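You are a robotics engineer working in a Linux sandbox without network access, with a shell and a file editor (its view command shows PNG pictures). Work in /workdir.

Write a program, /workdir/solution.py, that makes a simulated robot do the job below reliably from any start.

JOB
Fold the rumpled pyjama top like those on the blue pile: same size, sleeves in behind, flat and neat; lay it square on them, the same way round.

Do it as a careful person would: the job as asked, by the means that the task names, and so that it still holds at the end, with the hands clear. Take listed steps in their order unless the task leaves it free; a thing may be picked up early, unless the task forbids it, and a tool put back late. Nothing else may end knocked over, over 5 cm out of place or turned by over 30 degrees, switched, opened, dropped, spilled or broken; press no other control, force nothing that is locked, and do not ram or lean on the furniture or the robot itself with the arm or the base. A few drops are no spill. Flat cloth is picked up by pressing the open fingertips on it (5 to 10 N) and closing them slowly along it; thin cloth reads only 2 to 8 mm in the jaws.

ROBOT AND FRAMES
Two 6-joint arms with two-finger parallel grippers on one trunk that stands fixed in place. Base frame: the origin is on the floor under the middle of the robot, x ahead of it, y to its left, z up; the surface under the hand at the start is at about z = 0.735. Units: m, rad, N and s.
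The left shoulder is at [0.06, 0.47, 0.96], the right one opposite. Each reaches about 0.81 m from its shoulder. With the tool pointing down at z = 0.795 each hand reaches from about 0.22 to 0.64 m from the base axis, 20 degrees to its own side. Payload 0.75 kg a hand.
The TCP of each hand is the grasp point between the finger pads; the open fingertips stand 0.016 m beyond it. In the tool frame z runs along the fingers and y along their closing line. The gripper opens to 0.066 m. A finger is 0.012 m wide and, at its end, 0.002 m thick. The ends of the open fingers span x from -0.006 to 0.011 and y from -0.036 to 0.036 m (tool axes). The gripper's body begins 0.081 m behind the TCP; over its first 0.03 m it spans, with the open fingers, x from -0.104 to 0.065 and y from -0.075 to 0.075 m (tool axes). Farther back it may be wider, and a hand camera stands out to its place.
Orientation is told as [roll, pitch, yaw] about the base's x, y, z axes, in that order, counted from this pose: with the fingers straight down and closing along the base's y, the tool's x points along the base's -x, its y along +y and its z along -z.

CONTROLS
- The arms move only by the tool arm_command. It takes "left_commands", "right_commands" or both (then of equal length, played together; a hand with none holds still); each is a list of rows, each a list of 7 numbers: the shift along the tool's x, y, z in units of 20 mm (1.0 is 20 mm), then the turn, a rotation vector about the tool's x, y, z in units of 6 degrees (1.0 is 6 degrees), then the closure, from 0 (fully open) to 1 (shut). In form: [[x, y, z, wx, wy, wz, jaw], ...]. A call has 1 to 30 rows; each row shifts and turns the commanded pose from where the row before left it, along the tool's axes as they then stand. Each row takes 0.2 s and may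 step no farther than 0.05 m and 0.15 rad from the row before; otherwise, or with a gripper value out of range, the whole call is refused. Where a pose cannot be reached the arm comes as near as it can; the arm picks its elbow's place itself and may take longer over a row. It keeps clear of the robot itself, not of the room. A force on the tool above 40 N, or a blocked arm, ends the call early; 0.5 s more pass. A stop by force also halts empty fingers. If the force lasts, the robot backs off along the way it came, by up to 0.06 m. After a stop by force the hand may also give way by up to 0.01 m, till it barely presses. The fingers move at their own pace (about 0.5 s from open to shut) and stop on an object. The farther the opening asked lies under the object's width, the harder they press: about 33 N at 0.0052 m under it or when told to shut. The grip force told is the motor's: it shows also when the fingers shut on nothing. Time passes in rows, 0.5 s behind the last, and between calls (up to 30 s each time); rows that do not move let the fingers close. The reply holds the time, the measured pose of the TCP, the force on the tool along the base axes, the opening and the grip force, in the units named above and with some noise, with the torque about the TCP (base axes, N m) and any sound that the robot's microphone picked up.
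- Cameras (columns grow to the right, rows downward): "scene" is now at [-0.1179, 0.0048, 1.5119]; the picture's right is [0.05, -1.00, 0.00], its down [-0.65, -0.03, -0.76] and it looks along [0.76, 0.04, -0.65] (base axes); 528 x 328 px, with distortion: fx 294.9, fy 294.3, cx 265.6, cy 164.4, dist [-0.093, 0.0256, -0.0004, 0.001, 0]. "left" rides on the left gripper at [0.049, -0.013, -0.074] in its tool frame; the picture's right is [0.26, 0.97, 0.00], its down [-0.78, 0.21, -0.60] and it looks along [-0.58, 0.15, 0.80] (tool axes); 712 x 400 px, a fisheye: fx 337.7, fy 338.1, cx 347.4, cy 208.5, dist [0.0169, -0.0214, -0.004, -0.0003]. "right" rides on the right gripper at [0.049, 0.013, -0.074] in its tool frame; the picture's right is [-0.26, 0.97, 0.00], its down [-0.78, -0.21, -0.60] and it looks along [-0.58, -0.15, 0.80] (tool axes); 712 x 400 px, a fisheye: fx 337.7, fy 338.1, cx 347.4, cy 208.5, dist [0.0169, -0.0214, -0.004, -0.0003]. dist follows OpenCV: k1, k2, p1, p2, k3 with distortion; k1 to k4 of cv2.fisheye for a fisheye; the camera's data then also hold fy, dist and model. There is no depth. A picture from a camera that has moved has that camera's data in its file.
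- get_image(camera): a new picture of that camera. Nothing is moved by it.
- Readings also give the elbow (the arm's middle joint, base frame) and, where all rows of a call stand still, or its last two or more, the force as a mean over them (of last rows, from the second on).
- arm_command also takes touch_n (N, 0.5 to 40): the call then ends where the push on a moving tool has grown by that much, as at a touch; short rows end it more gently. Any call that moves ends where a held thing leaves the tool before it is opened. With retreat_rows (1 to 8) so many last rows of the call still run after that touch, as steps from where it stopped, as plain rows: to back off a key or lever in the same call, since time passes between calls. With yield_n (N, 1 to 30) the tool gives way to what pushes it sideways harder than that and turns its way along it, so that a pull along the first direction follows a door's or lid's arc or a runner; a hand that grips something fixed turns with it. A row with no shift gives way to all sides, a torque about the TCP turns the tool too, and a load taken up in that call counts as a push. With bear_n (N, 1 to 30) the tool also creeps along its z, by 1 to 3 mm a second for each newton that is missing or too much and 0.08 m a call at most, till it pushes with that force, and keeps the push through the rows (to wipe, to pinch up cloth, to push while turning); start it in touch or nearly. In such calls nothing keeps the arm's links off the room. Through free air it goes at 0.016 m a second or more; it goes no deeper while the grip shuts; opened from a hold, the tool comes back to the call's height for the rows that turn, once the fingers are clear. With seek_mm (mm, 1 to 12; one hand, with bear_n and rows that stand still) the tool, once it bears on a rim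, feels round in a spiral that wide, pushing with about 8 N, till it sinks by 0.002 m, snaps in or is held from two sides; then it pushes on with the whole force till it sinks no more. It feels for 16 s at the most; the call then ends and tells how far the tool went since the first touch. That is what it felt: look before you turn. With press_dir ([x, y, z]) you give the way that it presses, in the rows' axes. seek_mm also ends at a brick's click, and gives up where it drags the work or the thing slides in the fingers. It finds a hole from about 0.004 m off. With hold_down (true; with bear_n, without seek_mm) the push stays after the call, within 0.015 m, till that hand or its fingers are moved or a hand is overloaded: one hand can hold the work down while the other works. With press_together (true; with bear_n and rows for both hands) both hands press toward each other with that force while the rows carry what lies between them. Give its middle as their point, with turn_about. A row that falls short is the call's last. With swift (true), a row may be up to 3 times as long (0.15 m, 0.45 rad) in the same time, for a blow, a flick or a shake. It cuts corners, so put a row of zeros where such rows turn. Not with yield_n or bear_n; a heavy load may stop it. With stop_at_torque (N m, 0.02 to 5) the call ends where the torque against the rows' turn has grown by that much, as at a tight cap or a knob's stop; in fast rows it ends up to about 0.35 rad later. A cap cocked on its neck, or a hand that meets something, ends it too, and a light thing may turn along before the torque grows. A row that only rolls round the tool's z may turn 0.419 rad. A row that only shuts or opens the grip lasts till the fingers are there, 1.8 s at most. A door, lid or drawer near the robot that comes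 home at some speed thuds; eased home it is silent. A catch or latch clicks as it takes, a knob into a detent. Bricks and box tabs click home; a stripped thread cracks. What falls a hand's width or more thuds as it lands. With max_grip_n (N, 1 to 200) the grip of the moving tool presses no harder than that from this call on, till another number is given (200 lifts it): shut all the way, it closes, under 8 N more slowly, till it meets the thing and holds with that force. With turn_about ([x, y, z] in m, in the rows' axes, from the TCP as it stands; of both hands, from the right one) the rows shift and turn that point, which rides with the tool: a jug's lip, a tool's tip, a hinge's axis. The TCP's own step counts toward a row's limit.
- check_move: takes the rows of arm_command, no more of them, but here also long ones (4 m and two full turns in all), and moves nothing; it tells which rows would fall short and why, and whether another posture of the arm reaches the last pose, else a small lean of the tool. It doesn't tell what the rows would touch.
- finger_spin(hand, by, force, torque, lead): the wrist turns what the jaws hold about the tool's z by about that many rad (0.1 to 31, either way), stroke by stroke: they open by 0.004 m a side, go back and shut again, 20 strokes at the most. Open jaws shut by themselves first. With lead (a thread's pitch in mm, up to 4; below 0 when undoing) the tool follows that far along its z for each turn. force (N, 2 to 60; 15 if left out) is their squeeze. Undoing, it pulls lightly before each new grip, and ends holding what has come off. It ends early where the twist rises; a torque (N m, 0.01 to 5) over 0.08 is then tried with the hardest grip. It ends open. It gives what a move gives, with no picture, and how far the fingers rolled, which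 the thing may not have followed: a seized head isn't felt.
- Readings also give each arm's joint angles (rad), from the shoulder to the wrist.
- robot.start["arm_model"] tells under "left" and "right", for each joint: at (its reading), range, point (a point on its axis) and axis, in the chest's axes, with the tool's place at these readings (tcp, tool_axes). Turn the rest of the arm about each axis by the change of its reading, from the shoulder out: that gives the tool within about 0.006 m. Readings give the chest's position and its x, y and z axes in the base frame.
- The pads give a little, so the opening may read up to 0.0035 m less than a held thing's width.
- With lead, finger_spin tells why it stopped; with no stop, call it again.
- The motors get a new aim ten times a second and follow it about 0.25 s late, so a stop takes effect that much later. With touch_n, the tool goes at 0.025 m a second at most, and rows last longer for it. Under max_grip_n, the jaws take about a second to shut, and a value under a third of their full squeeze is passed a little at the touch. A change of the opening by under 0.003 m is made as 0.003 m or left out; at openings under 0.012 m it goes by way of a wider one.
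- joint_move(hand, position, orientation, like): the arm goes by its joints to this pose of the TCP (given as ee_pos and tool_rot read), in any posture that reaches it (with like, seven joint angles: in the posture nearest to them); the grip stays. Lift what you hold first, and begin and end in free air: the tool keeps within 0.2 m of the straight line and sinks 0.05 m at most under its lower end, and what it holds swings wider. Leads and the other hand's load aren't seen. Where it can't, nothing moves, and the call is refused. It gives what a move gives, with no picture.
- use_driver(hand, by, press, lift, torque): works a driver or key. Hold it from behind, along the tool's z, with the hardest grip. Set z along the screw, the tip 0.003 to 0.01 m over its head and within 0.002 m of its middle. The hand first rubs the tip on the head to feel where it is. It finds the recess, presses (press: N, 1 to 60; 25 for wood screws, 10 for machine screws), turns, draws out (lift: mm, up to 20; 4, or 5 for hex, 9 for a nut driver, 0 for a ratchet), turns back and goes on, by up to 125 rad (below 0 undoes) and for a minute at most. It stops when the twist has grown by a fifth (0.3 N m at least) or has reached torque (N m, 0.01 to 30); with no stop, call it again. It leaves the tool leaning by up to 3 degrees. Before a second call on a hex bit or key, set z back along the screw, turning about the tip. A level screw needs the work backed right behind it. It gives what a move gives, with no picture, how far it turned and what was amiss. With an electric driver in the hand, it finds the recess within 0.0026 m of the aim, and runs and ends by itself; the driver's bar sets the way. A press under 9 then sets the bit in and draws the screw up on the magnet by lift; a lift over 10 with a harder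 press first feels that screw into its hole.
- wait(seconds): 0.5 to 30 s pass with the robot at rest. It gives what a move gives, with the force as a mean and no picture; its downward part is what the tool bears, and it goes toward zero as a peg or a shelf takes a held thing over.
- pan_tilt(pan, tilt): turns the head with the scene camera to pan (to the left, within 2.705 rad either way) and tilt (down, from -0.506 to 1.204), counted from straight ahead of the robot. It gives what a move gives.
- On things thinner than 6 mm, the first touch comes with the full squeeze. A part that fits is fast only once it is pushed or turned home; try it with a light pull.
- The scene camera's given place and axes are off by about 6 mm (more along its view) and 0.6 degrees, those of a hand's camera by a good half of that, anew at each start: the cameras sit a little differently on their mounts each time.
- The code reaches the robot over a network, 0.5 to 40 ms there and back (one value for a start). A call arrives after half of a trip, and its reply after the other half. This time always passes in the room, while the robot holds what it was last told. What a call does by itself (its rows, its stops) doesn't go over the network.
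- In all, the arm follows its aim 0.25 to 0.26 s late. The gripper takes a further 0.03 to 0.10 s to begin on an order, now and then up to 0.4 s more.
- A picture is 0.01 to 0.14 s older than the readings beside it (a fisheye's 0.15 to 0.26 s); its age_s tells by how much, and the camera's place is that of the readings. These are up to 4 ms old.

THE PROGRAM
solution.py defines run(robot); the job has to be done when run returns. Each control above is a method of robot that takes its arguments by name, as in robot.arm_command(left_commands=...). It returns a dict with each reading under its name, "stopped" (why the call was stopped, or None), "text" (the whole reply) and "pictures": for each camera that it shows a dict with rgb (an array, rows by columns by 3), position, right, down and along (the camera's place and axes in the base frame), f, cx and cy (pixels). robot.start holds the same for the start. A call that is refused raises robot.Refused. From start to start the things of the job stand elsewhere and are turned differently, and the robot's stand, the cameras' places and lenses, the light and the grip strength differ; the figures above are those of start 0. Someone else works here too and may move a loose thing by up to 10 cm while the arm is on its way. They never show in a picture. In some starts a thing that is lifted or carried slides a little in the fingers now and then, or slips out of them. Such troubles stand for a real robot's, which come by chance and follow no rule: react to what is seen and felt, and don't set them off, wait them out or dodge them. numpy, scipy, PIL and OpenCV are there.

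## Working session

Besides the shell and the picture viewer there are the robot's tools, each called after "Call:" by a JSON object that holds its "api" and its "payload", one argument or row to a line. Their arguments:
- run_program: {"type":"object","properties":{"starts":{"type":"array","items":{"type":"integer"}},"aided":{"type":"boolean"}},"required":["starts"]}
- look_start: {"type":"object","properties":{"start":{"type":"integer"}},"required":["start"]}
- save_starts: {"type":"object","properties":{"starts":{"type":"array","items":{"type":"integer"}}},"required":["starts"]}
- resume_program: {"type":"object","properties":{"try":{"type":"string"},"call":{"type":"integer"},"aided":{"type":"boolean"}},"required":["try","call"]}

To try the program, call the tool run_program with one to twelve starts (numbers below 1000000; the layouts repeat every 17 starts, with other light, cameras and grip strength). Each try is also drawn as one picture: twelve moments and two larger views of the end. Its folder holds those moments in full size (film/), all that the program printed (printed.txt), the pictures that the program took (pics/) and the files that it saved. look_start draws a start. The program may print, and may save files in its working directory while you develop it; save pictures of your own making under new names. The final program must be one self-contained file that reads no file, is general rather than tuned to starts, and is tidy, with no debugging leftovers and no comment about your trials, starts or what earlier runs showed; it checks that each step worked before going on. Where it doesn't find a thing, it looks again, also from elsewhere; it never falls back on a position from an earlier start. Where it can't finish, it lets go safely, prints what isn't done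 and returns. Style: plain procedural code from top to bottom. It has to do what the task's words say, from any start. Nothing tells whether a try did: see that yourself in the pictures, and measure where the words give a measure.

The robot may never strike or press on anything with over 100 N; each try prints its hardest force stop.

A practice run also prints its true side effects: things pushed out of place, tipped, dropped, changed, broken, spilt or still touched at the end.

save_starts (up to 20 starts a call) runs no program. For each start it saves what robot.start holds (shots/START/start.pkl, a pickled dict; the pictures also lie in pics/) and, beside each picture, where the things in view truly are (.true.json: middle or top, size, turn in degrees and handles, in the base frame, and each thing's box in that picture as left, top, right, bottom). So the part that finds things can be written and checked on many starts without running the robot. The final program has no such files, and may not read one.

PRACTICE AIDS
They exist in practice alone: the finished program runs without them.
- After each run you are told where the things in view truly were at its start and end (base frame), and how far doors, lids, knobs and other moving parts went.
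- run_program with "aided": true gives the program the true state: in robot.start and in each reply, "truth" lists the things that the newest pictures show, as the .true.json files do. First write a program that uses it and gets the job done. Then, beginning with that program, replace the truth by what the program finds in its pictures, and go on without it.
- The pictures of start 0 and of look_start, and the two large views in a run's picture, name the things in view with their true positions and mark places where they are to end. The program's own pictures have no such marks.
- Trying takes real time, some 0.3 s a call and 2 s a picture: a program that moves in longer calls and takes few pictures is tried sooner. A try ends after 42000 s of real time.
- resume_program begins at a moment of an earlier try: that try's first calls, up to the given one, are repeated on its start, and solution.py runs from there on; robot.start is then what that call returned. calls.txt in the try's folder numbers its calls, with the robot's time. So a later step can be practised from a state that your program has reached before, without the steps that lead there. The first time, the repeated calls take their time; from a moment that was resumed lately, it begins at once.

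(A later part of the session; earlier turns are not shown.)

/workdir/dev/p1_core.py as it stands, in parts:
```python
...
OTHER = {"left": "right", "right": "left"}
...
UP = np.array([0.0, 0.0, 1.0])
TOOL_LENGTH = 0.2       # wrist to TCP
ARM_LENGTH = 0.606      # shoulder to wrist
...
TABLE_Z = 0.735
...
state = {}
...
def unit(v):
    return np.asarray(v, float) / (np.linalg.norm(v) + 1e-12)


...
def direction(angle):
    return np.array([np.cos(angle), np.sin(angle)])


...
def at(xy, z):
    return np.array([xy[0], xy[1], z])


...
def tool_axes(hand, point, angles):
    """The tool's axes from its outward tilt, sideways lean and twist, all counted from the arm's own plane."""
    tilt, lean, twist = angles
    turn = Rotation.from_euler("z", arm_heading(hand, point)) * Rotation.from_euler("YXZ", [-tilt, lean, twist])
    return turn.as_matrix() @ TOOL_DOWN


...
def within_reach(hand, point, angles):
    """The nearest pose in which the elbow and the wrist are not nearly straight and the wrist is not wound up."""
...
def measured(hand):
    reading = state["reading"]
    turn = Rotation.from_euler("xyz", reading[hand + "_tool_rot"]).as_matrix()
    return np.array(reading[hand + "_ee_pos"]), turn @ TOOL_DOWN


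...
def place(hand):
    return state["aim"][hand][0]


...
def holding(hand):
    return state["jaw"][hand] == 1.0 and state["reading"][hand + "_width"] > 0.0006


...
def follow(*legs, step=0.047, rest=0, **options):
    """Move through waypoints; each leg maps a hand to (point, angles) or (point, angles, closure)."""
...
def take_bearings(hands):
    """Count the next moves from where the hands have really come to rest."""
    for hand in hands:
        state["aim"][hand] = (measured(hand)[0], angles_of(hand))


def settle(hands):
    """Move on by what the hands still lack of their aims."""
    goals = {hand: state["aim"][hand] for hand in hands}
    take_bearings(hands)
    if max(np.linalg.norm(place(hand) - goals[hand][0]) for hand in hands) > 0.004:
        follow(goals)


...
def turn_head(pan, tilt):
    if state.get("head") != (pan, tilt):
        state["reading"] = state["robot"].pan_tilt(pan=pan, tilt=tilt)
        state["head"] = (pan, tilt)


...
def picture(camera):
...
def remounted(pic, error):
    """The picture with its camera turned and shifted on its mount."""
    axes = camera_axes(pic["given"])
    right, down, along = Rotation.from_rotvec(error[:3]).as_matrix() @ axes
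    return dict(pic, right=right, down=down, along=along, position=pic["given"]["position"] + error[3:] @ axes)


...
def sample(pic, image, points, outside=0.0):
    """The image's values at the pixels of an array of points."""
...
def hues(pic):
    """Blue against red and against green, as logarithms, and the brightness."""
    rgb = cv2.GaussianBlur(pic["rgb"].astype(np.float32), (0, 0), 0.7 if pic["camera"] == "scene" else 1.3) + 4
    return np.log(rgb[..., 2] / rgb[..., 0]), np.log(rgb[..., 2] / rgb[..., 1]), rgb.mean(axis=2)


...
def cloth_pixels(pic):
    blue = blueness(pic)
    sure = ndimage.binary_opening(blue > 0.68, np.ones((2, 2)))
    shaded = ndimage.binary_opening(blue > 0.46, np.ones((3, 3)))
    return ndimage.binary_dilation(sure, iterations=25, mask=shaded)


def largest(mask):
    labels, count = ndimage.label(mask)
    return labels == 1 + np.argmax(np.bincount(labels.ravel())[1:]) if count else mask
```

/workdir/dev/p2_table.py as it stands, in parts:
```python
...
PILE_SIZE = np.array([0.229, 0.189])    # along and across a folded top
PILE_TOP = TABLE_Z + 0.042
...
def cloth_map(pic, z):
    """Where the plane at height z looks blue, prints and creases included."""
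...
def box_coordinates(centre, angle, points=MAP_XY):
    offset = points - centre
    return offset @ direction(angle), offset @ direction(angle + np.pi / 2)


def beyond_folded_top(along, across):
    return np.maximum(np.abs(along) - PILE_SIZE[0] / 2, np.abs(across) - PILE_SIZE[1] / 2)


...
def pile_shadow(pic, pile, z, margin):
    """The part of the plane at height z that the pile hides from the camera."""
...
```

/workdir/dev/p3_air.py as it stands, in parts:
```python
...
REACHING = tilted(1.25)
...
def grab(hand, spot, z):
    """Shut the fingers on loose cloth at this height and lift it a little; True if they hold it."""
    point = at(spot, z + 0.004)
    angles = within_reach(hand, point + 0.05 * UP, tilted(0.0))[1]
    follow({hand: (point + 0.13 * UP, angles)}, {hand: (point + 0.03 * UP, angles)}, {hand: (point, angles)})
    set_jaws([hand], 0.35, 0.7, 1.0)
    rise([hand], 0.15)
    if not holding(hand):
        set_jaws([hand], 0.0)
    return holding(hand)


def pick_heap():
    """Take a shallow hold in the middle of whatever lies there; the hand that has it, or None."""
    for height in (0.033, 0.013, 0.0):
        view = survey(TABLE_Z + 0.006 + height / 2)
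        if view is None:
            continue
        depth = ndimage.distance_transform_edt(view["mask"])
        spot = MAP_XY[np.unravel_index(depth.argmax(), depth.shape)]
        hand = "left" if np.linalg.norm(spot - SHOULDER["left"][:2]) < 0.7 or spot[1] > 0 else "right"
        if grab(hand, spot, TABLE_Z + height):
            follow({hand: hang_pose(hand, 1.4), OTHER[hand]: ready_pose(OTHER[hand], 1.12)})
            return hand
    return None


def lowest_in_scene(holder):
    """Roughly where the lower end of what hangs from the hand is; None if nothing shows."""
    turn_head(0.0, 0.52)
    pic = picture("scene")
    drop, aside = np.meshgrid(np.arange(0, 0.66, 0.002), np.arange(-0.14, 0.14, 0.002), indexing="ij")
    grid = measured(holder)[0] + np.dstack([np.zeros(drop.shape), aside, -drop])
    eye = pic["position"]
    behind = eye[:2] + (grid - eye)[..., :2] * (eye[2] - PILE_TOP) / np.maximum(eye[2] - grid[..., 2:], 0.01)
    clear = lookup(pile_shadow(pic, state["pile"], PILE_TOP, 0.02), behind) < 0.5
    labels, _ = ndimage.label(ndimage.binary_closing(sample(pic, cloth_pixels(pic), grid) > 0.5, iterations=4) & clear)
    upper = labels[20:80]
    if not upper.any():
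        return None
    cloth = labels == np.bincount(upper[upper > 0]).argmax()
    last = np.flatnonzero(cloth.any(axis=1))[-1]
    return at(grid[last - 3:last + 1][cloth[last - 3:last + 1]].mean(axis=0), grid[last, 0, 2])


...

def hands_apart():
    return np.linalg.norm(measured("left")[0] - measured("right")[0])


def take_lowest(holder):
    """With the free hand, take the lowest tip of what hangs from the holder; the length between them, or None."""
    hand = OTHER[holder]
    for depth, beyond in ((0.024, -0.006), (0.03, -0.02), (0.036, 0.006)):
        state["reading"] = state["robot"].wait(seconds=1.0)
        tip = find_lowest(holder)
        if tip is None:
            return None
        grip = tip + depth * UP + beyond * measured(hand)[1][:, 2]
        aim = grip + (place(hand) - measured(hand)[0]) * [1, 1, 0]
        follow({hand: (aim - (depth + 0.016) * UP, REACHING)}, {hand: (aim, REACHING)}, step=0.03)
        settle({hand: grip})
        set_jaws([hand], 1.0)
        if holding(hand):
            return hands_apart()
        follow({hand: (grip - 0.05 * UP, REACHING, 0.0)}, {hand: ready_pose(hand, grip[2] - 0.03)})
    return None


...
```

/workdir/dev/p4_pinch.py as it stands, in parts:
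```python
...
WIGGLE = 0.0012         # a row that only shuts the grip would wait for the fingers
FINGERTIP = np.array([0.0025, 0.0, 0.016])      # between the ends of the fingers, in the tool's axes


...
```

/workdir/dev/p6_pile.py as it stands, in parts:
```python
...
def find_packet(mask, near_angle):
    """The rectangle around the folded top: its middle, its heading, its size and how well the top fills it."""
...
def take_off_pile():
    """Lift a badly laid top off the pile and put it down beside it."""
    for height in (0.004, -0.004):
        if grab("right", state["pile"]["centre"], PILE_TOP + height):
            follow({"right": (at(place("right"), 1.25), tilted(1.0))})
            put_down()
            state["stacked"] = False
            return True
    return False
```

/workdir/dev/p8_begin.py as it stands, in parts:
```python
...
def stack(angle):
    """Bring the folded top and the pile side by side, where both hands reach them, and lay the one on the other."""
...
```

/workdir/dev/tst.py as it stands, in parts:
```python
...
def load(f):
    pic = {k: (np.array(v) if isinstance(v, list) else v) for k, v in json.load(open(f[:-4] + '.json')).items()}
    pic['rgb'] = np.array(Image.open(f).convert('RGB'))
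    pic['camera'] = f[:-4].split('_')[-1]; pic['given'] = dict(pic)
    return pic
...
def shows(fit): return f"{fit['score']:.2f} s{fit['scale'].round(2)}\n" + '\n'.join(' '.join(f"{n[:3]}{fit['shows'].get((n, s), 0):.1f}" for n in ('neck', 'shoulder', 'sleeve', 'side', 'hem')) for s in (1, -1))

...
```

```bash
cd /workdir/dev; for s in 1 9 6; do echo == $s; grep -B4 -E "< (spread_heap .*True|turn_over|fold_side)" /workdir/runs/030_start$s/log.txt | grep -E "#[0-9]+ [0-9]+ |<" | sed -E 's/ pile \(.*//; s/  +/ /g; s/\(\{pic.*//' | cut -c1-170; done; grep -B5 "< pick_heap" /workdir/runs/030_start[139]/log.txt -h | grep -E "#[0-9]+ [0-9]+ " | sed -E 's/  +/ /g' | cut -c1-120
```

```text
== 1
 120.8 2971 < sleeve_hand () -> right
 125.7 3077 #98 18 l[0.441 0.221 0.774] e[ 1. -1. -6.] F[ 8. -6. -6.] w2.5 q4=0.0 r[ 0.279 -0.233 0.786] e[7. 4. 6.] F[2. 2. 4.] w2.0 q4=0.0
 127.8 3119 #99 1 l[0.44 0.222 0.774] e[-0. -1. -6.] F[-3. 3. -1.] w46.2 q4=0.0 r[ 0.279 -0.233 0.786] e[6. 4. 6.] F[-1. -3. -1.] w45.9 q4=0.0
 129.0 3126 #100 3 l[0.437 0.224 0.867] e[ -3. 2. -13.] F[-2. 1. -7.] w46.2 q4=-0.0 r[ 0.271 -0.241 0.871] e[-1. -4. -9.] F[ 1. 0. -9.] w45.9 q4=0.0
 129.0 3126 < spread_heap () -> True
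 150.0 3453 #111 17 l[0.294 0.137 0.772] e[ 4. -6. 4.] F[ 3. -4. 5.] w3.1 q4=-0.6 r[ 0.298 -0.2 0.769] e[8. 9. 1.] F[2. 3. 4.] w2.5 q4=-0.7
 151.8 3496 #112 1 l[0.294 0.137 0.772] e[ 3. -6. 4.] F[ 0. -1. 0.] w46.8 q4=-0.6 r[ 0.297 -0.2 0.768] e[7. 9. 0.] F[ 0. -2. 0.] w46.2 q4=-0.7
 153.0 3514 #113 3 l[0.287 0.145 0.853] e[ -3. 3. -15.] F[-0. 2. -7.] w46.8 q4=-0.4 r[ 0.291 -0.209 0.852] e[ 0. -0. -17.] F[ 1. -1. -8.] w46.2 q4=-0.4
 153.0 3514 < turn_over 
 173.0 3807 #123 17 l[0.293 0.136 0.77 ] e[ 3. -6. 2.] F[ 2. -4. 4.] w3.1 q4=-0.6 r[ 0.297 -0.211 0.772] e[7. 8. 3.] F[1. 2. 4.] w2.8 q4=-0.7
 175.2 3847 #124 1 l[0.293 0.136 0.77 ] e[ 3. -7. 2.] F[ 1. -1. 0.] w46.8 q4=-0.6 r[ 0.296 -0.212 0.771] e[6. 7. 3.] F[-2. -4. -1.] w46.5 q4=-0.7
 176.4 3856 #125 3 l[0.286 0.146 0.851] e[ -4. 3. -17.] F[-1. 3. -7.] w46.8 q4=-0.4 r[ 0.29 -0.218 0.857] e[ -0. 0. -12.] F[-0. -1. -8.] w46.5 q4=-0.4
 176.4 3856 < turn_over 
 195.9 4029 #135 17 l[0.292 0.138 0.769] e[ 2. -5. 1.] F[ 2. -3. 5.] w3.4 q4=-0.6 r[ 0.296 -0.22 0.771] e[6. 6. 3.] F[0. 2. 5.] w4.5 q4=-0.7
 198.6 4057 #136 1 l[0.292 0.138 0.769] e[ 1. -5. 0.] F[ 1. -2. -0.] w45.9 q4=-0.6 r[ 0.295 -0.221 0.77 ] e[5. 6. 2.] F[-1. -3. 0.] w45.9 q4=-0.7
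 199.7 4060 #137 3 l[0.286 0.147 0.851] e[ -4. 5. -17.] F[-1. 3. -6.] w45.9 q4=-0.4 r[ 0.29 -0.226 0.855] e[ -0. 0. -13.] F[ 0. -0. -9.] w45.9 q4=-0.4
 199.7 4060 < turn_over 
 218.2 4220 #150 1 l[0.418 0.136 0.765] e[-1. 0. -5.] F[ 3. -5. -0.] w46.2 q4=-0.8 r[ 0.358 -0.168 0.766] e[8. 8. 1.] F[ 1. -2. 9.] w44.5 q4=-1.1
 219.4 4237 #151 3 l[0.414 0.142 0.851] e[ -6. 7. -19.] F[-0. 3. -7.] w46.2 q4=-0.6 r[ 0.351 -0.174 0.847] e[ 1. 2. -18.] F[-0. -2. -8.] w45.6 q4=-0.7
 219.4 4237 < fold_side 
== 9
 57.7 1264 < sleeve_hand () -> right
 62.5 1376 #48 18 l[0.439 0.23 0.771] e[-1. -0. -9.] F[11. -6. -7.] w2.2 q4=-0.0 r[ 0.279 -0.223 0.788] e[6. 4. 8.] F[ 2. -0. 4.] w2.0 q4=0.0
 63.8 1411 #49 1 l[0.439 0.23 0.771] e[-1. -1. -9.] F[-2. 1. -1.] w46.0 q4=-0.0 r[ 0.277 -0.224 0.787] e[4. 3. 7.] F[-1. -0. 4.] w46.0 q4=0.0
 65.0 1419 #50 3 l[0.436 0.231 0.867] e[ -4. 1. -13.] F[-0. -1. -8.] w46.0 q4=0.0 r[ 0.271 -0.229 0.873] e[-2. -3. -7.] F[ 0. 1. -9.] w46.0 q4=0.0
 65.0 1419 < spread_heap () -> True
 85.8 1720 #61 17 l[0.294 0.136 0.77 ] e[ 2. -7. 2.] F[ 0. -2. 4.] w4.0 q4=-0.5 r[ 0.299 -0.176 0.769] e[ 6. 11. 1.] F[1. 2. 4.] w2.0 q4=-0.6
 87.1 1750 #62 1 l[0.293 0.136 0.769] e[ 1. -7. 1.] F[ 1. -1. 1.] w46.0 q4=-0.6 r[ 0.296 -0.176 0.768] e[ 4. 11. -0.] F[0. 1. 4.] w45.8 q4=-0.6
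 88.3 1770 #63 3 l[0.286 0.143 0.851] e[ -6. 1. -17.] F[ 1. 0. -8.] w46.0 q4=-0.4 r[ 0.292 -0.183 0.852] e[ -1. 4. -16.] F[ 1. -0. -8.] w45.8 q4=-0.4
 88.3 1770 < turn_over 
 107.1 2055 #73 17 l[0.291 0.137 0.768] e[ 1. -6. 0.] F[ 0. -2. 5.] w2.4 q4=-0.6 r[ 0.299 -0.202 0.771] e[ 9. 10. 3.] F[0. 1. 5.] w3.6 q4=-0.7
 109.4 2110 #74 1 l[0.291 0.137 0.767] e[ 1. -5. -1.] F[ 2. -2. -0.] w46.2 q4=-0.6 r[ 0.296 -0.202 0.77 ] e[ 6. 10. 2.] F[-0. -1. 5.] w46.0 q4=-0.7
 110.5 2136 #75 3 l[0.285 0.144 0.849] e[ -6. 1. -19.] F[ 1. 1. -8.] w46.2 q4=-0.4 r[ 0.291 -0.209 0.855] e[ 0. 3. -13.] F[ 0. -0. -8.] w46.0 q4=-0.4
 110.5 2136 < turn_over 
 128.7 2375 #88 1 l[0.468 0.136 0.763] e[ -8. 4. -16.] F[ 2. -1. 4.] w46.0 q4=-0.7 r[ 0.387 -0.15 0.765] e[ 7. 10. 1.] F[ 1. -2. 7.] w45.6 q4=-0.9
 129.9 2395 #89 3 l[0.467 0.136 0.854] e[ -9. 4. -25.] F[-1. 0. -7.] w46.8 q4=-0.5 r[ 0.381 -0.156 0.848] e[ 1. 4. -17.] F[ 1. -1. -7.] w46.4 q4=-0.7
 129.9 2395 < fold_side 
== 6
 55.8 1265 < sleeve_hand () -> right
 60.6 1372 #52 18 l[0.44 0.213 0.771] e[ 0. 1. -9.] F[ 9. -5. -8.] w1.3 q4=0.0 r[ 0.282 -0.23 0.786] e[5. 4. 6.] F[4. 3. 5.] w2.2 q4=-0.0
 62.4 1416 #53 1 l[0.438 0.214 0.77 ] e[ -2. 1. -10.] F[ 5. -3. -8.] w46.6 q4=0.0 r[ 0.281 -0.231 0.785] e[4. 3. 5.] F[-3. -3. 0.] w45.7 q4=-0.0
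 63.6 1419 #54 3 l[0.436 0.215 0.867] e[ -4. 3. -13.] F[ 1. 1. -7.] w46.6 q4=0.0 r[ 0.276 -0.236 0.872] e[-1. -2. -8.] F[-3. -1. -8.] w45.7 q4=-0.0
 63.6 1419 < spread_heap () -> True
 84.6 1763 #65 17 l[0.292 0.139 0.772] e[-0. -4. 3.] F[ 1. -3. 4.] w5.9 q4=-0.5 r[ 0.3 -0.158 0.769] e[ 8. 10. 1.] F[2. 4. 5.] w2.3 q4=-0.6
 86.5 1797 #66 1 l[0.29 0.14 0.77] e[-2. -2. 2.] F[ 1. -1. 4.] w46.1 q4=-0.5 r[ 0.3 -0.157 0.769] e[ 8. 10. 1.] F[ 2. 5. -1.] w46.1 q4=-0.6
 87.6 1806 #67 3 l[0.287 0.146 0.852] e[ -5. 4. -17.] F[ 0. 1. -7.] w46.1 q4=-0.4 r[ 0.292 -0.167 0.852] e[ -0. -0. -17.] F[-2. -1. -7.] w46.1 q4=-0.4
 87.6 1806 < turn_over 
 106.9 2084 #77 17 l[0.292 0.139 0.771] e[ 2. -4. 2.] F[ 1. -2. 4.] w2.9 q4=-0.6 r[ 0.301 -0.193 0.772] e[10. 7. 4.] F[2. 3. 4.] w3.2 q4=-0.6
 108.8 2119 #78 1 l[0.289 0.139 0.769] e[-1. -4. 1.] F[0. 2. 3.] w46.4 q4=-0.5 r[ 0.3 -0.193 0.772] e[10. 7. 3.] F[ 0. 1. -2.] w45.9 q4=-0.6
 109.9 2126 #79 3 l[0.285 0.147 0.852] e[ -5. 4. -17.] F[ 1. 2. -7.] w46.4 q4=-0.4 r[ 0.292 -0.202 0.853] e[ 2. -2. -15.] F[-1. -1. -8.] w45.9 q4=-0.4
 109.9 2126 < turn_over 
 8.0 24 #4 16 l[0.461 0.075 0.782] e[ 3. -3. 10.] F[ 4. -4. 5.] w66.1 q4=0.0
 10.2 108 #5 3 l[0.46 0.076 0.778] e[ 2. -2. 6.] F[-3. 3. 4.] w8.4 q4=0.0
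 11.5 158 #6 4 l[0.457 0.081 0.9 ] e[ -1. 3. -22.] F[-1. 3. -7.] w8.4 q4=0.0
 14.5 250 #7 12 l[0.397 0.055 1.4 ] e[-3. 5. 0.] F[-10. 13. -16.] w8.4 q4=-0.0 r[ 0.377 -0.166 1.119] e[-3. -6. -1.] F[-
 85.8 1876 #65 17 l[0.398 0.015 0.783] e[ 4. -3. 11.] F[ 3. -5. 5.] w66.1 q4=-0.0
 88.1 1974 #66 3 l[0.398 0.015 0.78 ] e[ 3. -3. 8.] F[ 1. -1. 5.] w13.7 q4=-0.0
 89.4 2048 #67 4 l[0.394 0.02 0.9 ] e[ 0. 2. -22.] F[-1. 1. -7.] w13.4 q4=-0.0
 92.4 2183 #68 12 l[0.397 0.048 1.393] e[-3. -2. -7.] F[ -7. 9. -15.] w13.2 q4=0.0 r[ 0.377 -0.166 1.118] e[-3. -6. -2.]
 8.2 24 #4 17 l[0.425 0.034 0.779] e[ 3. -2. 7.] F[ 2. -1. 4.] w66.0 q4=0.0
 11.1 137 #5 3 l[0.425 0.035 0.775] e[ 3. -1. 3.] F[-7. 8. 3.] w7.7 q4=-0.0
 12.5 191 #6 4 l[0.421 0.04 0.896] e[ -1. 4. -26.] F[-0. -1. -7.] w7.7 q4=-0.0
 15.7 286 #7 12 l[0.401 0.053 1.401] e[1. 4. 1.] F[-6. 6. -9.] w7.7 q4=0.0 r[ 0.379 -0.166 1.12 ] e[-1. -6. -0.] F[-6. -
 81.6 1437 #67 17 l[ 0.409 -0.007 0.781] e[ 1. -5. 9.] F[ 2. -3. 5.] w65.6 q4=-0.0
 84.3 1535 #68 3 l[ 0.41 -0.004 0.774] e[ 2. -2. 2.] F[-10. 15. 3.] w7.0 q4=-0.0
 85.6 1595 #69 4 l[ 0.407 -0.003 0.898] e[ -1. -1. -24.] F[ 16. -22. -1.] w6.8 q4=-0.0
 88.6 1705 #70 12 l[0.396 0.05 1.4 ] e[-4. 0. -0.] F[ -9. 10. -15.] w6.6 q4=-0.0 r[ 0.377 -0.164 1.121] e[-4. -4. 1.] F[
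 8.5 28 #4 18 l[ 0.49 -0.035 0.776] e[2. 1. 4.] F[-14. 17. 6.] w66.0 q4=-0.0
 10.4 106 #5 3 l[ 0.49 -0.036 0.776] e[ 2. -0. 4.] F[-10. 11. 4.] w7.6 q4=-0.0
 11.8 164 #6 4 l[ 0.488 -0.035 0.896] e[ 0. 1. -26.] F[ 15. -18. -3.] w7.6 q4=-0.0
 14.8 260 #7 12 l[0.403 0.046 1.391] e[ 3. -4. -9.] F[ -3. 5. -11.] w7.6 q4=-0.0 r[ 0.377 -0.165 1.122] e[-3. -5. 2.] F[
```

```bash
cd /workdir/dev; python3 - <<'EOF'
s=open('p3_air.py').read()
s=s.replace('''    """Shut the fingers on loose cloth at this height and lift it a little; True if they hold it."""
    point = at(spot, z + 0.004)
''','''    """Shut the fingers on loose cloth with their tips at this height and lift it a little; True if they hold it."""
    point = at(spot, z + FINGERTIP[2])
''')
s=s.replace("for height in (0.033, 0.013, 0.0):","for height in (0.027, 0.01, 0.001):")
a=s.index("def lowest_in_scene"); b=s.index("def hands_apart")
s=s[:a]+'''def before_pile(pic, points, margin):
    """Which points the camera sees with the pile behind them."""
    eye, pile = pic["position"], state["pile"]
    behind = eye[:2] + (points - eye)[..., :2] * (eye[2] - PILE_TOP) / np.maximum(eye[2] - points[..., 2:], 0.001)
    return beyond_folded_top(*box_coordinates(pile["centre"], pile["angle"], behind)) < margin


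def lowest_in_scene(holder):
    """Roughly where the lower end of what hangs from the hand is; None if nothing shows."""
    turn_head(0.0, 0.52)
    pic = picture("scene")
    drop, aside = np.meshgrid(np.arange(0, 0.66, 0.002), np.arange(-0.14, 0.14, 0.002), indexing="ij")
    grid = measured(holder)[0] + np.dstack([np.zeros(drop.shape), aside, -drop])
    blue = ndimage.binary_closing(sample(pic, cloth_pixels(pic), grid) > 0.5, iterations=4)
    labels, _ = ndimage.label(blue & ~before_pile(pic, grid, 0.06))
    upper = labels[20:80]
    if not upper.any():
        return None
    cloth = labels == np.bincount(upper[upper > 0]).argmax()
    last = np.flatnonzero(cloth.any(axis=1))[-1]
    return at(grid[last - 3:last + 1][cloth[last - 3:last + 1]].mean(axis=0), grid[last, 0, 2])


def lowest_from_hand(hand, tip, back, under, width, height):
    """Point the fingers at the tip, or so far under it; the lowest cloth in a window around it, or None."""
    point = tip
    for _ in range(3):
        point = tip - under * UP - back * tool_axes(hand, *within_reach(hand, point, REACHING))[:, 2]
    follow({hand: (at(point, max(point[2], 0.86)), REACHING, 0.0)}, rest=1)
    pic = picture(hand)
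    up, across = np.meshgrid(np.arange(-height, height, 0.001), np.arange(-width, width, 0.001), indexing="ij")
    grid = tip + up[..., None] * UP + across[..., None] * np.cross(UP, unit((tip - pic["position"]) * [1, 1, 0]))
    (red, green, _), cast = hues(pic), state["cast"][hand]
    blue = ndimage.binary_opening((red > cast[0] + 0.42) & (green > cast[1] + 0.1), np.ones((5, 5)))
    labels, _ = ndimage.label((sample(pic, blue, grid) > 0.5) & ~before_pile(pic, grid, 0.13))
    cloth = (np.bincount(labels.ravel()) > 60)[labels] & (labels > 0)
    if not cloth.any():
        return None
    first = np.argmax(cloth.any(axis=1))
    end = cloth & largest(cloth & (up < up[first, 0] + 0.012))
    state["eye"] = pic["position"]
    return at(grid[end].mean(axis=0), grid[end][:, 2].min())


def find_lowest(holder):
    """The lowest tip of what hangs from the holder, as the free hand sees it from above, from below and from close by."""
    hand, tip = OTHER[holder], lowest_in_scene(holder)
    if tip is None or not holding(holder):
        return None
    for _ in range(4):
        guess, tip = tip, lowest_from_hand(hand, tip, 0.13, -0.005, 0.13, 0.1)
        if tip is None:
            tip = guess + 0.1 * UP
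        elif abs(tip[2] - guess[2]) < 0.025:
            break
    else:
        return None
    upper_eye = state["eye"]
    seen = lowest_from_hand(hand, tip, 0.1, 0.06, 0.03, 0.05)
    if seen is None:
        return tip
    ways = np.column_stack([tip - upper_eye, state["eye"] - seen])
    share = np.linalg.lstsq(ways, state["eye"] - upper_eye, rcond=None)[0][0]
    tip = upper_eye + np.clip(share, 0.6, 1.55) * (tip - upper_eye)
    seen = lowest_from_hand(hand, tip, 0.05, 0.01, 0.025, 0.03)
    return tip if seen is None else seen


'''+s[b:]
s=s.replace('''        aim = grip + (place(hand) - measured(hand)[0]) * [1, 1, 0]
        follow({hand: (aim - (depth + 0.016) * UP, REACHING)}, {hand: (aim, REACHING)}, step=0.03)
        settle({hand: grip})
''','''        take_bearings([hand])
        follow({hand: (grip - (depth + 0.016) * UP, REACHING)}, {hand: (grip, REACHING)}, step=0.03)
        settle([hand])
''')
open('p3_air.py','w').write(s)
s=open('p4_pinch.py').read()
s=s.replace("FINGERTIP = np.array([0.0025, 0.0, 0.016])      # between the ends of the fingers, in the tool's axes\n","")
open('p4_pinch.py','w').write(s)
s=open('p1_core.py').read()
s=s.replace("TOOL_LENGTH = 0.2 ","FINGERTIP = np.array([0.0025, 0.0, 0.016])      # between the ends of the fingers, in the tool's axes\nTOOL_LENGTH = 0.2 ")
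open('p1_core.py','w').write(s)
s=open('p6_pile.py').read()
s=s.replace("for height in (0.004, -0.004):","for height in (0.007, 0.001):")
open('p6_pile.py','w').write(s)
EOF
```

```text
(no output)
```

```bash
cd /workdir/dev; python3 - <<'EOF'
exec(open('/workdir/dev/tst.py').read())
for s in range(17):
    T=json.load(open(f'/workdir/shots/{s}/pics/000_scene.true.json'))
    T=T if isinstance(T,list) else T.get('things',T)
    P=[t for t in T if t['name'].startswith('folded py')][-1]; H=[t for t in T if 'rumpled py' in t['name']][0]
    D=[t for t in T if 'drainer' in t['name']]; B=[t for t in T if 'py' not in t['name'] and t['centre'][1]>-0.62 and 'drainer' not in t['name']]
    c=np.array(P['centre'][:2]); a=np.radians(P['yaw']+90)
    C=c+(PILE_SIZE/2*[[1,1],[1,-1],[-1,1],[-1,-1]])@np.stack([direction(a),direction(a+np.pi/2)])
    print(s,c,round(np.degrees(a)),'corner',C[C[:,1].argmin()],'heap',np.array(H['centre'][:2]),[(d['centre'][:2],d.get('size')) for d in D],[(b['name'][:12],b['centre'][:2]) for b in B] if s in(0,4) else '')
EOF
```

```text
0 [0.401 0.321] -5 corner [0.507 0.217] heap [0.494 0.036] [([0.32, -0.355], [0.045, 0.08, 0.019])] []
1 [0.55  0.404] -7 corner [0.652 0.296] heap [0.464 0.088] [([0.32, -0.355], [0.045, 0.08, 0.019])] 
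2 [0.459 0.438] -33 corner [0.504 0.296] heap [0.485 0.059] [([0.32, -0.355], [0.045, 0.08, 0.019])] 
3 [0.444 0.35 ] 1 corner [0.331 0.254] heap [0.435 0.043] [([0.32, -0.355], [0.045, 0.08, 0.019])] 
4 [0.471 0.38 ] -17 corner [0.553 0.256] heap [0.501 0.026] [([0.37, -0.305], [0.045, 0.08, 0.019])] [('pink soap', [0.37, -0.42])]
5 [0.482 0.28 ] 20 corner [0.407 0.152] heap [0.477 0.055] [([0.32, -0.355], [0.045, 0.08, 0.019])] 
6 [0.545 0.388] -9 corner [0.643 0.277] heap [0.449 0.   ] [([0.32, -0.355], [0.045, 0.08, 0.019])] Traceback (most recent call last):
  File "<stdin>", line 5, in <module>
IndexError: list index out of range
```

```bash
cd /workdir/dev; python3 - <<'EOF'
exec(open('/workdir/dev/tst.py').read())
for s in range(7,17):
    T=json.load(open(f'/workdir/shots/{s}/pics/000_scene.true.json'))
    T=T if isinstance(T,list) else T.get('things',T)
    P=[t for t in T if t['name'].startswith('folded py')][-1]
    c=np.array(P['centre'][:2]); a=np.radians(P['yaw']+90)
    C=c+(PILE_SIZE/2*[[1,1],[1,-1],[-1,1],[-1,-1]])@np.stack([direction(a),direction(a+np.pi/2)])
    print(s,c,round(np.degrees(a)),'corner',C[C[:,1].argmin()],[t['centre'][:2] for t in T if 'drainer' in t['name']])
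EOF
grep -h -o "lane \[[^]]*\]" /workdir/runs/03[0]_start*/log.txt /workdir/runs/028_start*/log.txt | uniq | head -30 | tr '\n' ' '
```

```text
lane [-0.288  0.293] lane [-0.276  0.301] lane [-0.286  0.269] lane [-0.274  0.28 ] lane [-0.276  0.275] lane [-0.216  0.326] lane [-0.214  0.318] lane [-0.214  0.322] lane [-0.278  0.299] lane [-0.274  0.297] lane [-0.274  0.299] lane [-0.274  0.297] lane [-0.278  0.214] lane [-0.27   0.222] lane [-0.272  0.222] lane [-0.27   0.174] lane [-0.272  0.17 ] lane [-0.274  0.166] lane [-0.276  0.166] lane [-0.266  0.304] lane [-0.272  0.29 ] lane [-0.274  0.286] lane [-0.218  0.251] lane [-0.216  0.253] lane [-0.218  0.253] lane [-0.274  0.128] lane [-0.272  0.143] lane [-0.272  0.147] Traceback (most recent call last):
  File "<stdin>", line 5, in <module>
IndexError: list index out of range
```

```bash
cd /workdir/dev; cat x11.py; cat xc.py | head -40
```

```text
def can(*legs):
    cmd = {}
    for hand in legs[0]:
        p0, a0 = place(hand), tool_axes(hand, *state['aim'][hand]); rows = []
        for leg in legs:
            p1, a1 = leg[hand][0], tool_axes(hand, *leg[hand][:2])
            rows.append([float(v) for v in (*(a0.T @ (p1 - p0) / 0.02), *(Rotation.from_matrix(a0.T @ a1).as_rotvec() / np.radians(6)), 0.9)])
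            p0, a0 = p1, a1
        cmd[hand + '_commands'] = rows
    return state['robot'].check_move(**cmd)['text']
def least(f, lo, hi, word):
    for _ in range(5):
        mid = (lo + hi) / 2
        if word in f(mid): lo = mid
        else: hi = mid
    return round(hi * 1000)
def run(robot):
    resume(robot, '027_start10'); state['stacked'] = True; park()
    R = np.radians
    def pair(edge, y, h, s, yr, lr, yl, ll):
        a, b = np.array([edge + 0.075, y]), np.array([edge + 0.075 + s, y])
        lr = lr * direction(arm_heading('right', a)) if np.isscalar(lr) else lr
        ll = ll * direction(arm_heading('left', b)) if np.isscalar(ll) else ll
        return {'right': tip_pose('right', a, h, R(yr), lr), 'left': tip_pose('left', b, h, R(yl), ll)}
    def f(*a):
        def g(s):
            goal = pair(*a[:3], s, *a[3:])
            return can({h: (goal[h][0] + [0, 0.15 * SIDE[h], 0.05], goal[h][1]) for h in HANDS}, goal)
        return g
    note(f(0.25, 0.02, 0.14, 0, 0.2, 0, 0.2)(0.1)); note(f(0.25, 0.02, 0.14, 0, 0.2, 0, 0.2)(0.2))
    for y, h in ((0.17, 0.225), (0.03, 0.14), (-0.065, 0.024)):
        for lr, ll in ((0.2, 0.2), (0.5, 0.2), (0.5, 0.5), ((0.45, 0.2), 0.2), (0.5, (0.1, -0.5))):
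            note(y, lr, ll, [[least(f(edge, y, h, yr, lr, 0, ll), 0.04, 0.2, 'other arm') for yr in (45, 20, 0, -20, -45, 150)] for edge in (0.25, 0.3)])
    for hand, y in (('left', 0.14), ('right', -0.22), ('right', -0.3), ('left', -0.06)):
        note(hand, y, [[least(lambda x: can({hand: tip_pose(hand, (x, y), 0.018, yaw, (p, 0))}), 0.16, 0.36, 'body') for p in (0.0, 0.2, 0.35, 0.5)] for yaw in (0, np.pi / 2 * SIDE[hand], -np.pi / 2 * SIDE[hand])])
    V['press'] = 15.0
    locate_pile(table_picture())
    slide('left', state['pile'], pile_top(), dict(centre=np.array([0.468, 0.332]), angle=0.5)); park(); locate_pile(table_picture())
    slide('left', state['pile'], pile_top(), dict(centre=np.array([0.39, 0.1]), angle=0.0)); park(); locate_pile(table_picture())


TRACE = ['pick_heap', 'lowest_from_hand', 'take_lowest', 'sleeve_hand', 'find_again', 'pinch', 'find_packet', 'print_centre']
def note_view(hands=()):
    picture('scene')
    for h in hands: picture(h)
def tell(fit):
    note('fit', f"{fit['score']:.2f}", fit['nape'], round(np.degrees(fit['angle'])), fit['scale'], {f'{k[0][:3]}{k[1]}': round(float(v), 1) for k, v in sorted(fit['shows'].items())}, 'lane', np.array(state['lane']), 'mount', state['mount'])
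```

```bash
cd /workdir/dev; head -24 /workdir/runs/029_start10/log.txt | cut -c1-260
```

```text
 205.9   148   #1 1  l[0.241 0.5   1.03 ] e[1. 0. 0.] F[10.  0.  4.] w66.0 q4=-0.0 r[ 0.24  -0.502  1.032] e[-0. -2.  2.] F[ 6. -1.  1.] w65.8 q4=0.0
 205.9   148 left hand would fall short: row 2 (row 2: the arm would meet the other arm; short by 0.008 m and 0.017 rad; another posture of the arm reaches the last pose)
 205.9   148 every row is in reach
 205.9   155 0.17 0.2 0.2 [[45, 45, 45, 45, 45, 45], [45, 45, 45, 45, 45, 45]]
 205.9   161 0.17 0.5 0.2 [[45, 45, 45, 45, 45, 45], [45, 45, 45, 45, 45, 45]]
 205.9   167 0.17 0.5 0.5 [[45, 45, 45, 45, 45, 45], [45, 45, 45, 45, 45, 45]]
 205.9   174 0.17 (0.45, 0.2) 0.2 [[45, 45, 45, 45, 45, 45], [45, 45, 45, 45, 45, 45]]
 205.9   180 0.17 0.5 (0.1, -0.5) [[45, 45, 45, 45, 45, 45], [45, 45, 45, 45, 45, 45]]
 205.9   186 0.03 0.2 0.2 [[130, 135, 120, 50, 50, 50], [135, 145, 70, 50, 45, 45]]
 205.9   192 0.03 0.5 0.2 [[100, 100, 45, 45, 45, 45], [100, 60, 45, 45, 45, 45]]
 205.9   199 0.03 0.5 0.5 [[95, 45, 45, 45, 45, 45], [70, 45, 45, 45, 45, 45]]
 205.9   205 0.03 (0.45, 0.2) 0.2 [[80, 80, 60, 45, 45, 45], [80, 80, 45, 45, 45, 45]]
 205.9   210 0.03 0.5 (0.1, -0.5) [[45, 45, 45, 45, 45, 45], [45, 45, 45, 45, 45, 45]]
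 205.9   217 -0.065 0.2 0.2 [[140, 135, 80, 45, 45, 45], [160, 145, 45, 45, 45, 45]]
 205.9   223 -0.065 0.5 0.2 [[90, 100, 45, 45, 45, 45], [80, 45, 45, 45, 45, 45]]
 205.9   229 -0.065 0.5 0.5 [[75, 45, 45, 45, 45, 45], [90, 45, 45, 45, 45, 45]]
 205.9   236 -0.065 (0.45, 0.2) 0.2 [[85, 90, 75, 45, 45, 45], [80, 75, 45, 45, 45, 45]]
 205.9   241 -0.065 0.5 (0.1, -0.5) [[45, 45, 45, 45, 45, 45], [45, 45, 45, 45, 45, 45]]
 205.9   248 left 0.14 [[204, 254, 272, 285], [241, 272, 266, 248], [241, 272, 291, 304]]
 205.9   253 right -0.22 [[204, 254, 272, 279], [235, 266, 260, 241], [241, 272, 285, 298]]
 205.9   257 right -0.3 [[204, 254, 266, 279], [241, 272, 260, 254], [241, 272, 285, 298]]
 205.9   262 left -0.06 [[204, 254, 272, 285], [241, 272, 285, 291], [241, 272, 285, 304]]
 214.6   263   #1145 pic ['171_scene'] [[0.497, 0.155, 0.784], [0.497, 0.068, 0.787], [0.374, 0.121, 0.781], [0.371, 0.072, 0.788]] [0.478, 0.112, 0.782] 0.3 pile
 214.6   263 pile {'score': np.float32(1.4318922), 'centre': array([0.388, 0.104]), 'angle': np.float64(0.0)}
```

```bash
cd /workdir/dev; cat > pk.py <<'EOF'
# pk.py RUN:START ... : packet measures against truth
exec(open('/workdir/dev/tst.py').read())
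def note(*a): pass
ims=[]
for arg in sys.argv[1:]:
    r,s=arg.split(':'); run=f'/workdir/runs/{int(r):03d}_start{s}'; L=open(run+'/log.txt').read().split('\n')
    for l in L:
        m=re.search(r"^ *([\d.]+).*pic \['(\w+_scene)'\](.*)",l)
        if m: name=m.group(2); t=float(m.group(1)); nums=[float(x) for x in re.findall(r'-?\d+\.?\d*',m.group(3).split('pile')[0])]
        m=re.search(r"^ *[\d.]+ +\d+ pile .*array\(\[(.*)\]\).*float64\((.*)\)",l)
        if m: pile=dict(centre=np.array([float(x) for x in m.group(1).split(',')]),angle=float(m.group(2)))
        m=re.search(r"< find_packet .*angle:(-?[\d.]+)",l)
        if not m: continue
        state.update(pickle.load(open(run+'/state.pkl','rb'))); state.update(pile=pile,stacked=False)
        pic=remounted(load(f'{run}/pics/{name}.png'),state['mount']); out=[]
        for lo,hi in ((0.008,0.008),(0.002,0.014)):
            mask=cloth_map(pic,TABLE_Z+lo)[0]&cloth_map(pic,TABLE_Z+hi)[0]; mask=largest(ndimage.binary_opening(mask&~pile_shadow(pic,pile,TABLE_Z+0.008,0.012),np.ones((3,3))))
            p=find_packet(mask,float(m.group(1))); out.append(p)
        T=np.array(nums[:15]).reshape(5,3); a,b=box_coordinates(p['centre'],p['angle'],T[:,:2])
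        print(arg,name,round(np.degrees(p['angle'])),out[0]['size'],p['size'],round(p['fill'],3),'gap',(a[4]-a[:2]),'neck',a[4].round(3),b[4].round(3),'hem across',b[:2].mean().round(3))
EOF
python3 pk.py 28:0 28:4 30:1 30:9 26:10 27:10
```

```text
28:0 184_scene -103 [0.222 0.198] [0.22 0.19] 0.959 gap [0.032 0.034] neck 0.111 -0.001 hem across -0.015
28:0 190_scene 173 [0.235 0.19 ] [0.227 0.188] 0.972 gap [0.03  0.036] neck 0.112 0.008 hem across -0.007
28:0 196_scene 173 [0.235 0.191] [0.227 0.189] 0.972 gap [0.03  0.036] neck 0.112 0.008 hem across -0.007
28:0 211_scene 140 [0.214 0.166] [0.207 0.161] 0.816 gap [ 0.03  -0.056] neck 0.042 -0.048 hem across -0.031
28:4 119_scene -80 [0.203 0.186] [0.201 0.178] 0.977 gap [0.001 0.004] neck 0.109 -0.012 hem across -0.033
28:4 126_scene 182 [0.215 0.191] [0.206 0.189] 0.987 gap [0.004 0.004] neck 0.101 -0.007 hem across -0.025
28:4 133_scene 182 [0.215 0.191] [0.206 0.189] 0.987 gap [0.004 0.004] neck 0.101 -0.007 hem across -0.024
30:1 194_scene -97 [0.215 0.205] [0.214 0.197] 0.962 gap [0.017 0.02 ] neck 0.107 -0.005 hem across -0.005
30:1 200_scene 182 [0.232 0.191] [0.223 0.189] 0.96 gap [0.018 0.02 ] neck 0.108 -0.003 hem across -0.002
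30:1 206_scene 180 [0.232 0.192] [0.223 0.19 ] 0.96 gap [0.017 0.021] neck 0.108 0.001 hem across 0.001
30:9 125_scene -101 [0.223 0.22 ] [0.221 0.212] 0.952 gap [0.042 0.037] neck 0.111 -0.004 hem across -0.013
26:10 123_scene -92 [0.208 0.203] [0.207 0.195] 0.974 gap [0.009 0.019] neck 0.104 -0.01 hem across -0.01
26:10 138_scene 176 [0.222 0.193] [0.214 0.191] 0.979 gap [0.009 0.018] neck 0.109 -0.003 hem across -0.003
27:10 144_scene 177 [0.223 0.193] [0.214 0.192] 0.98 gap [0.01  0.017] neck 0.109 -0.006 hem across -0.005
```

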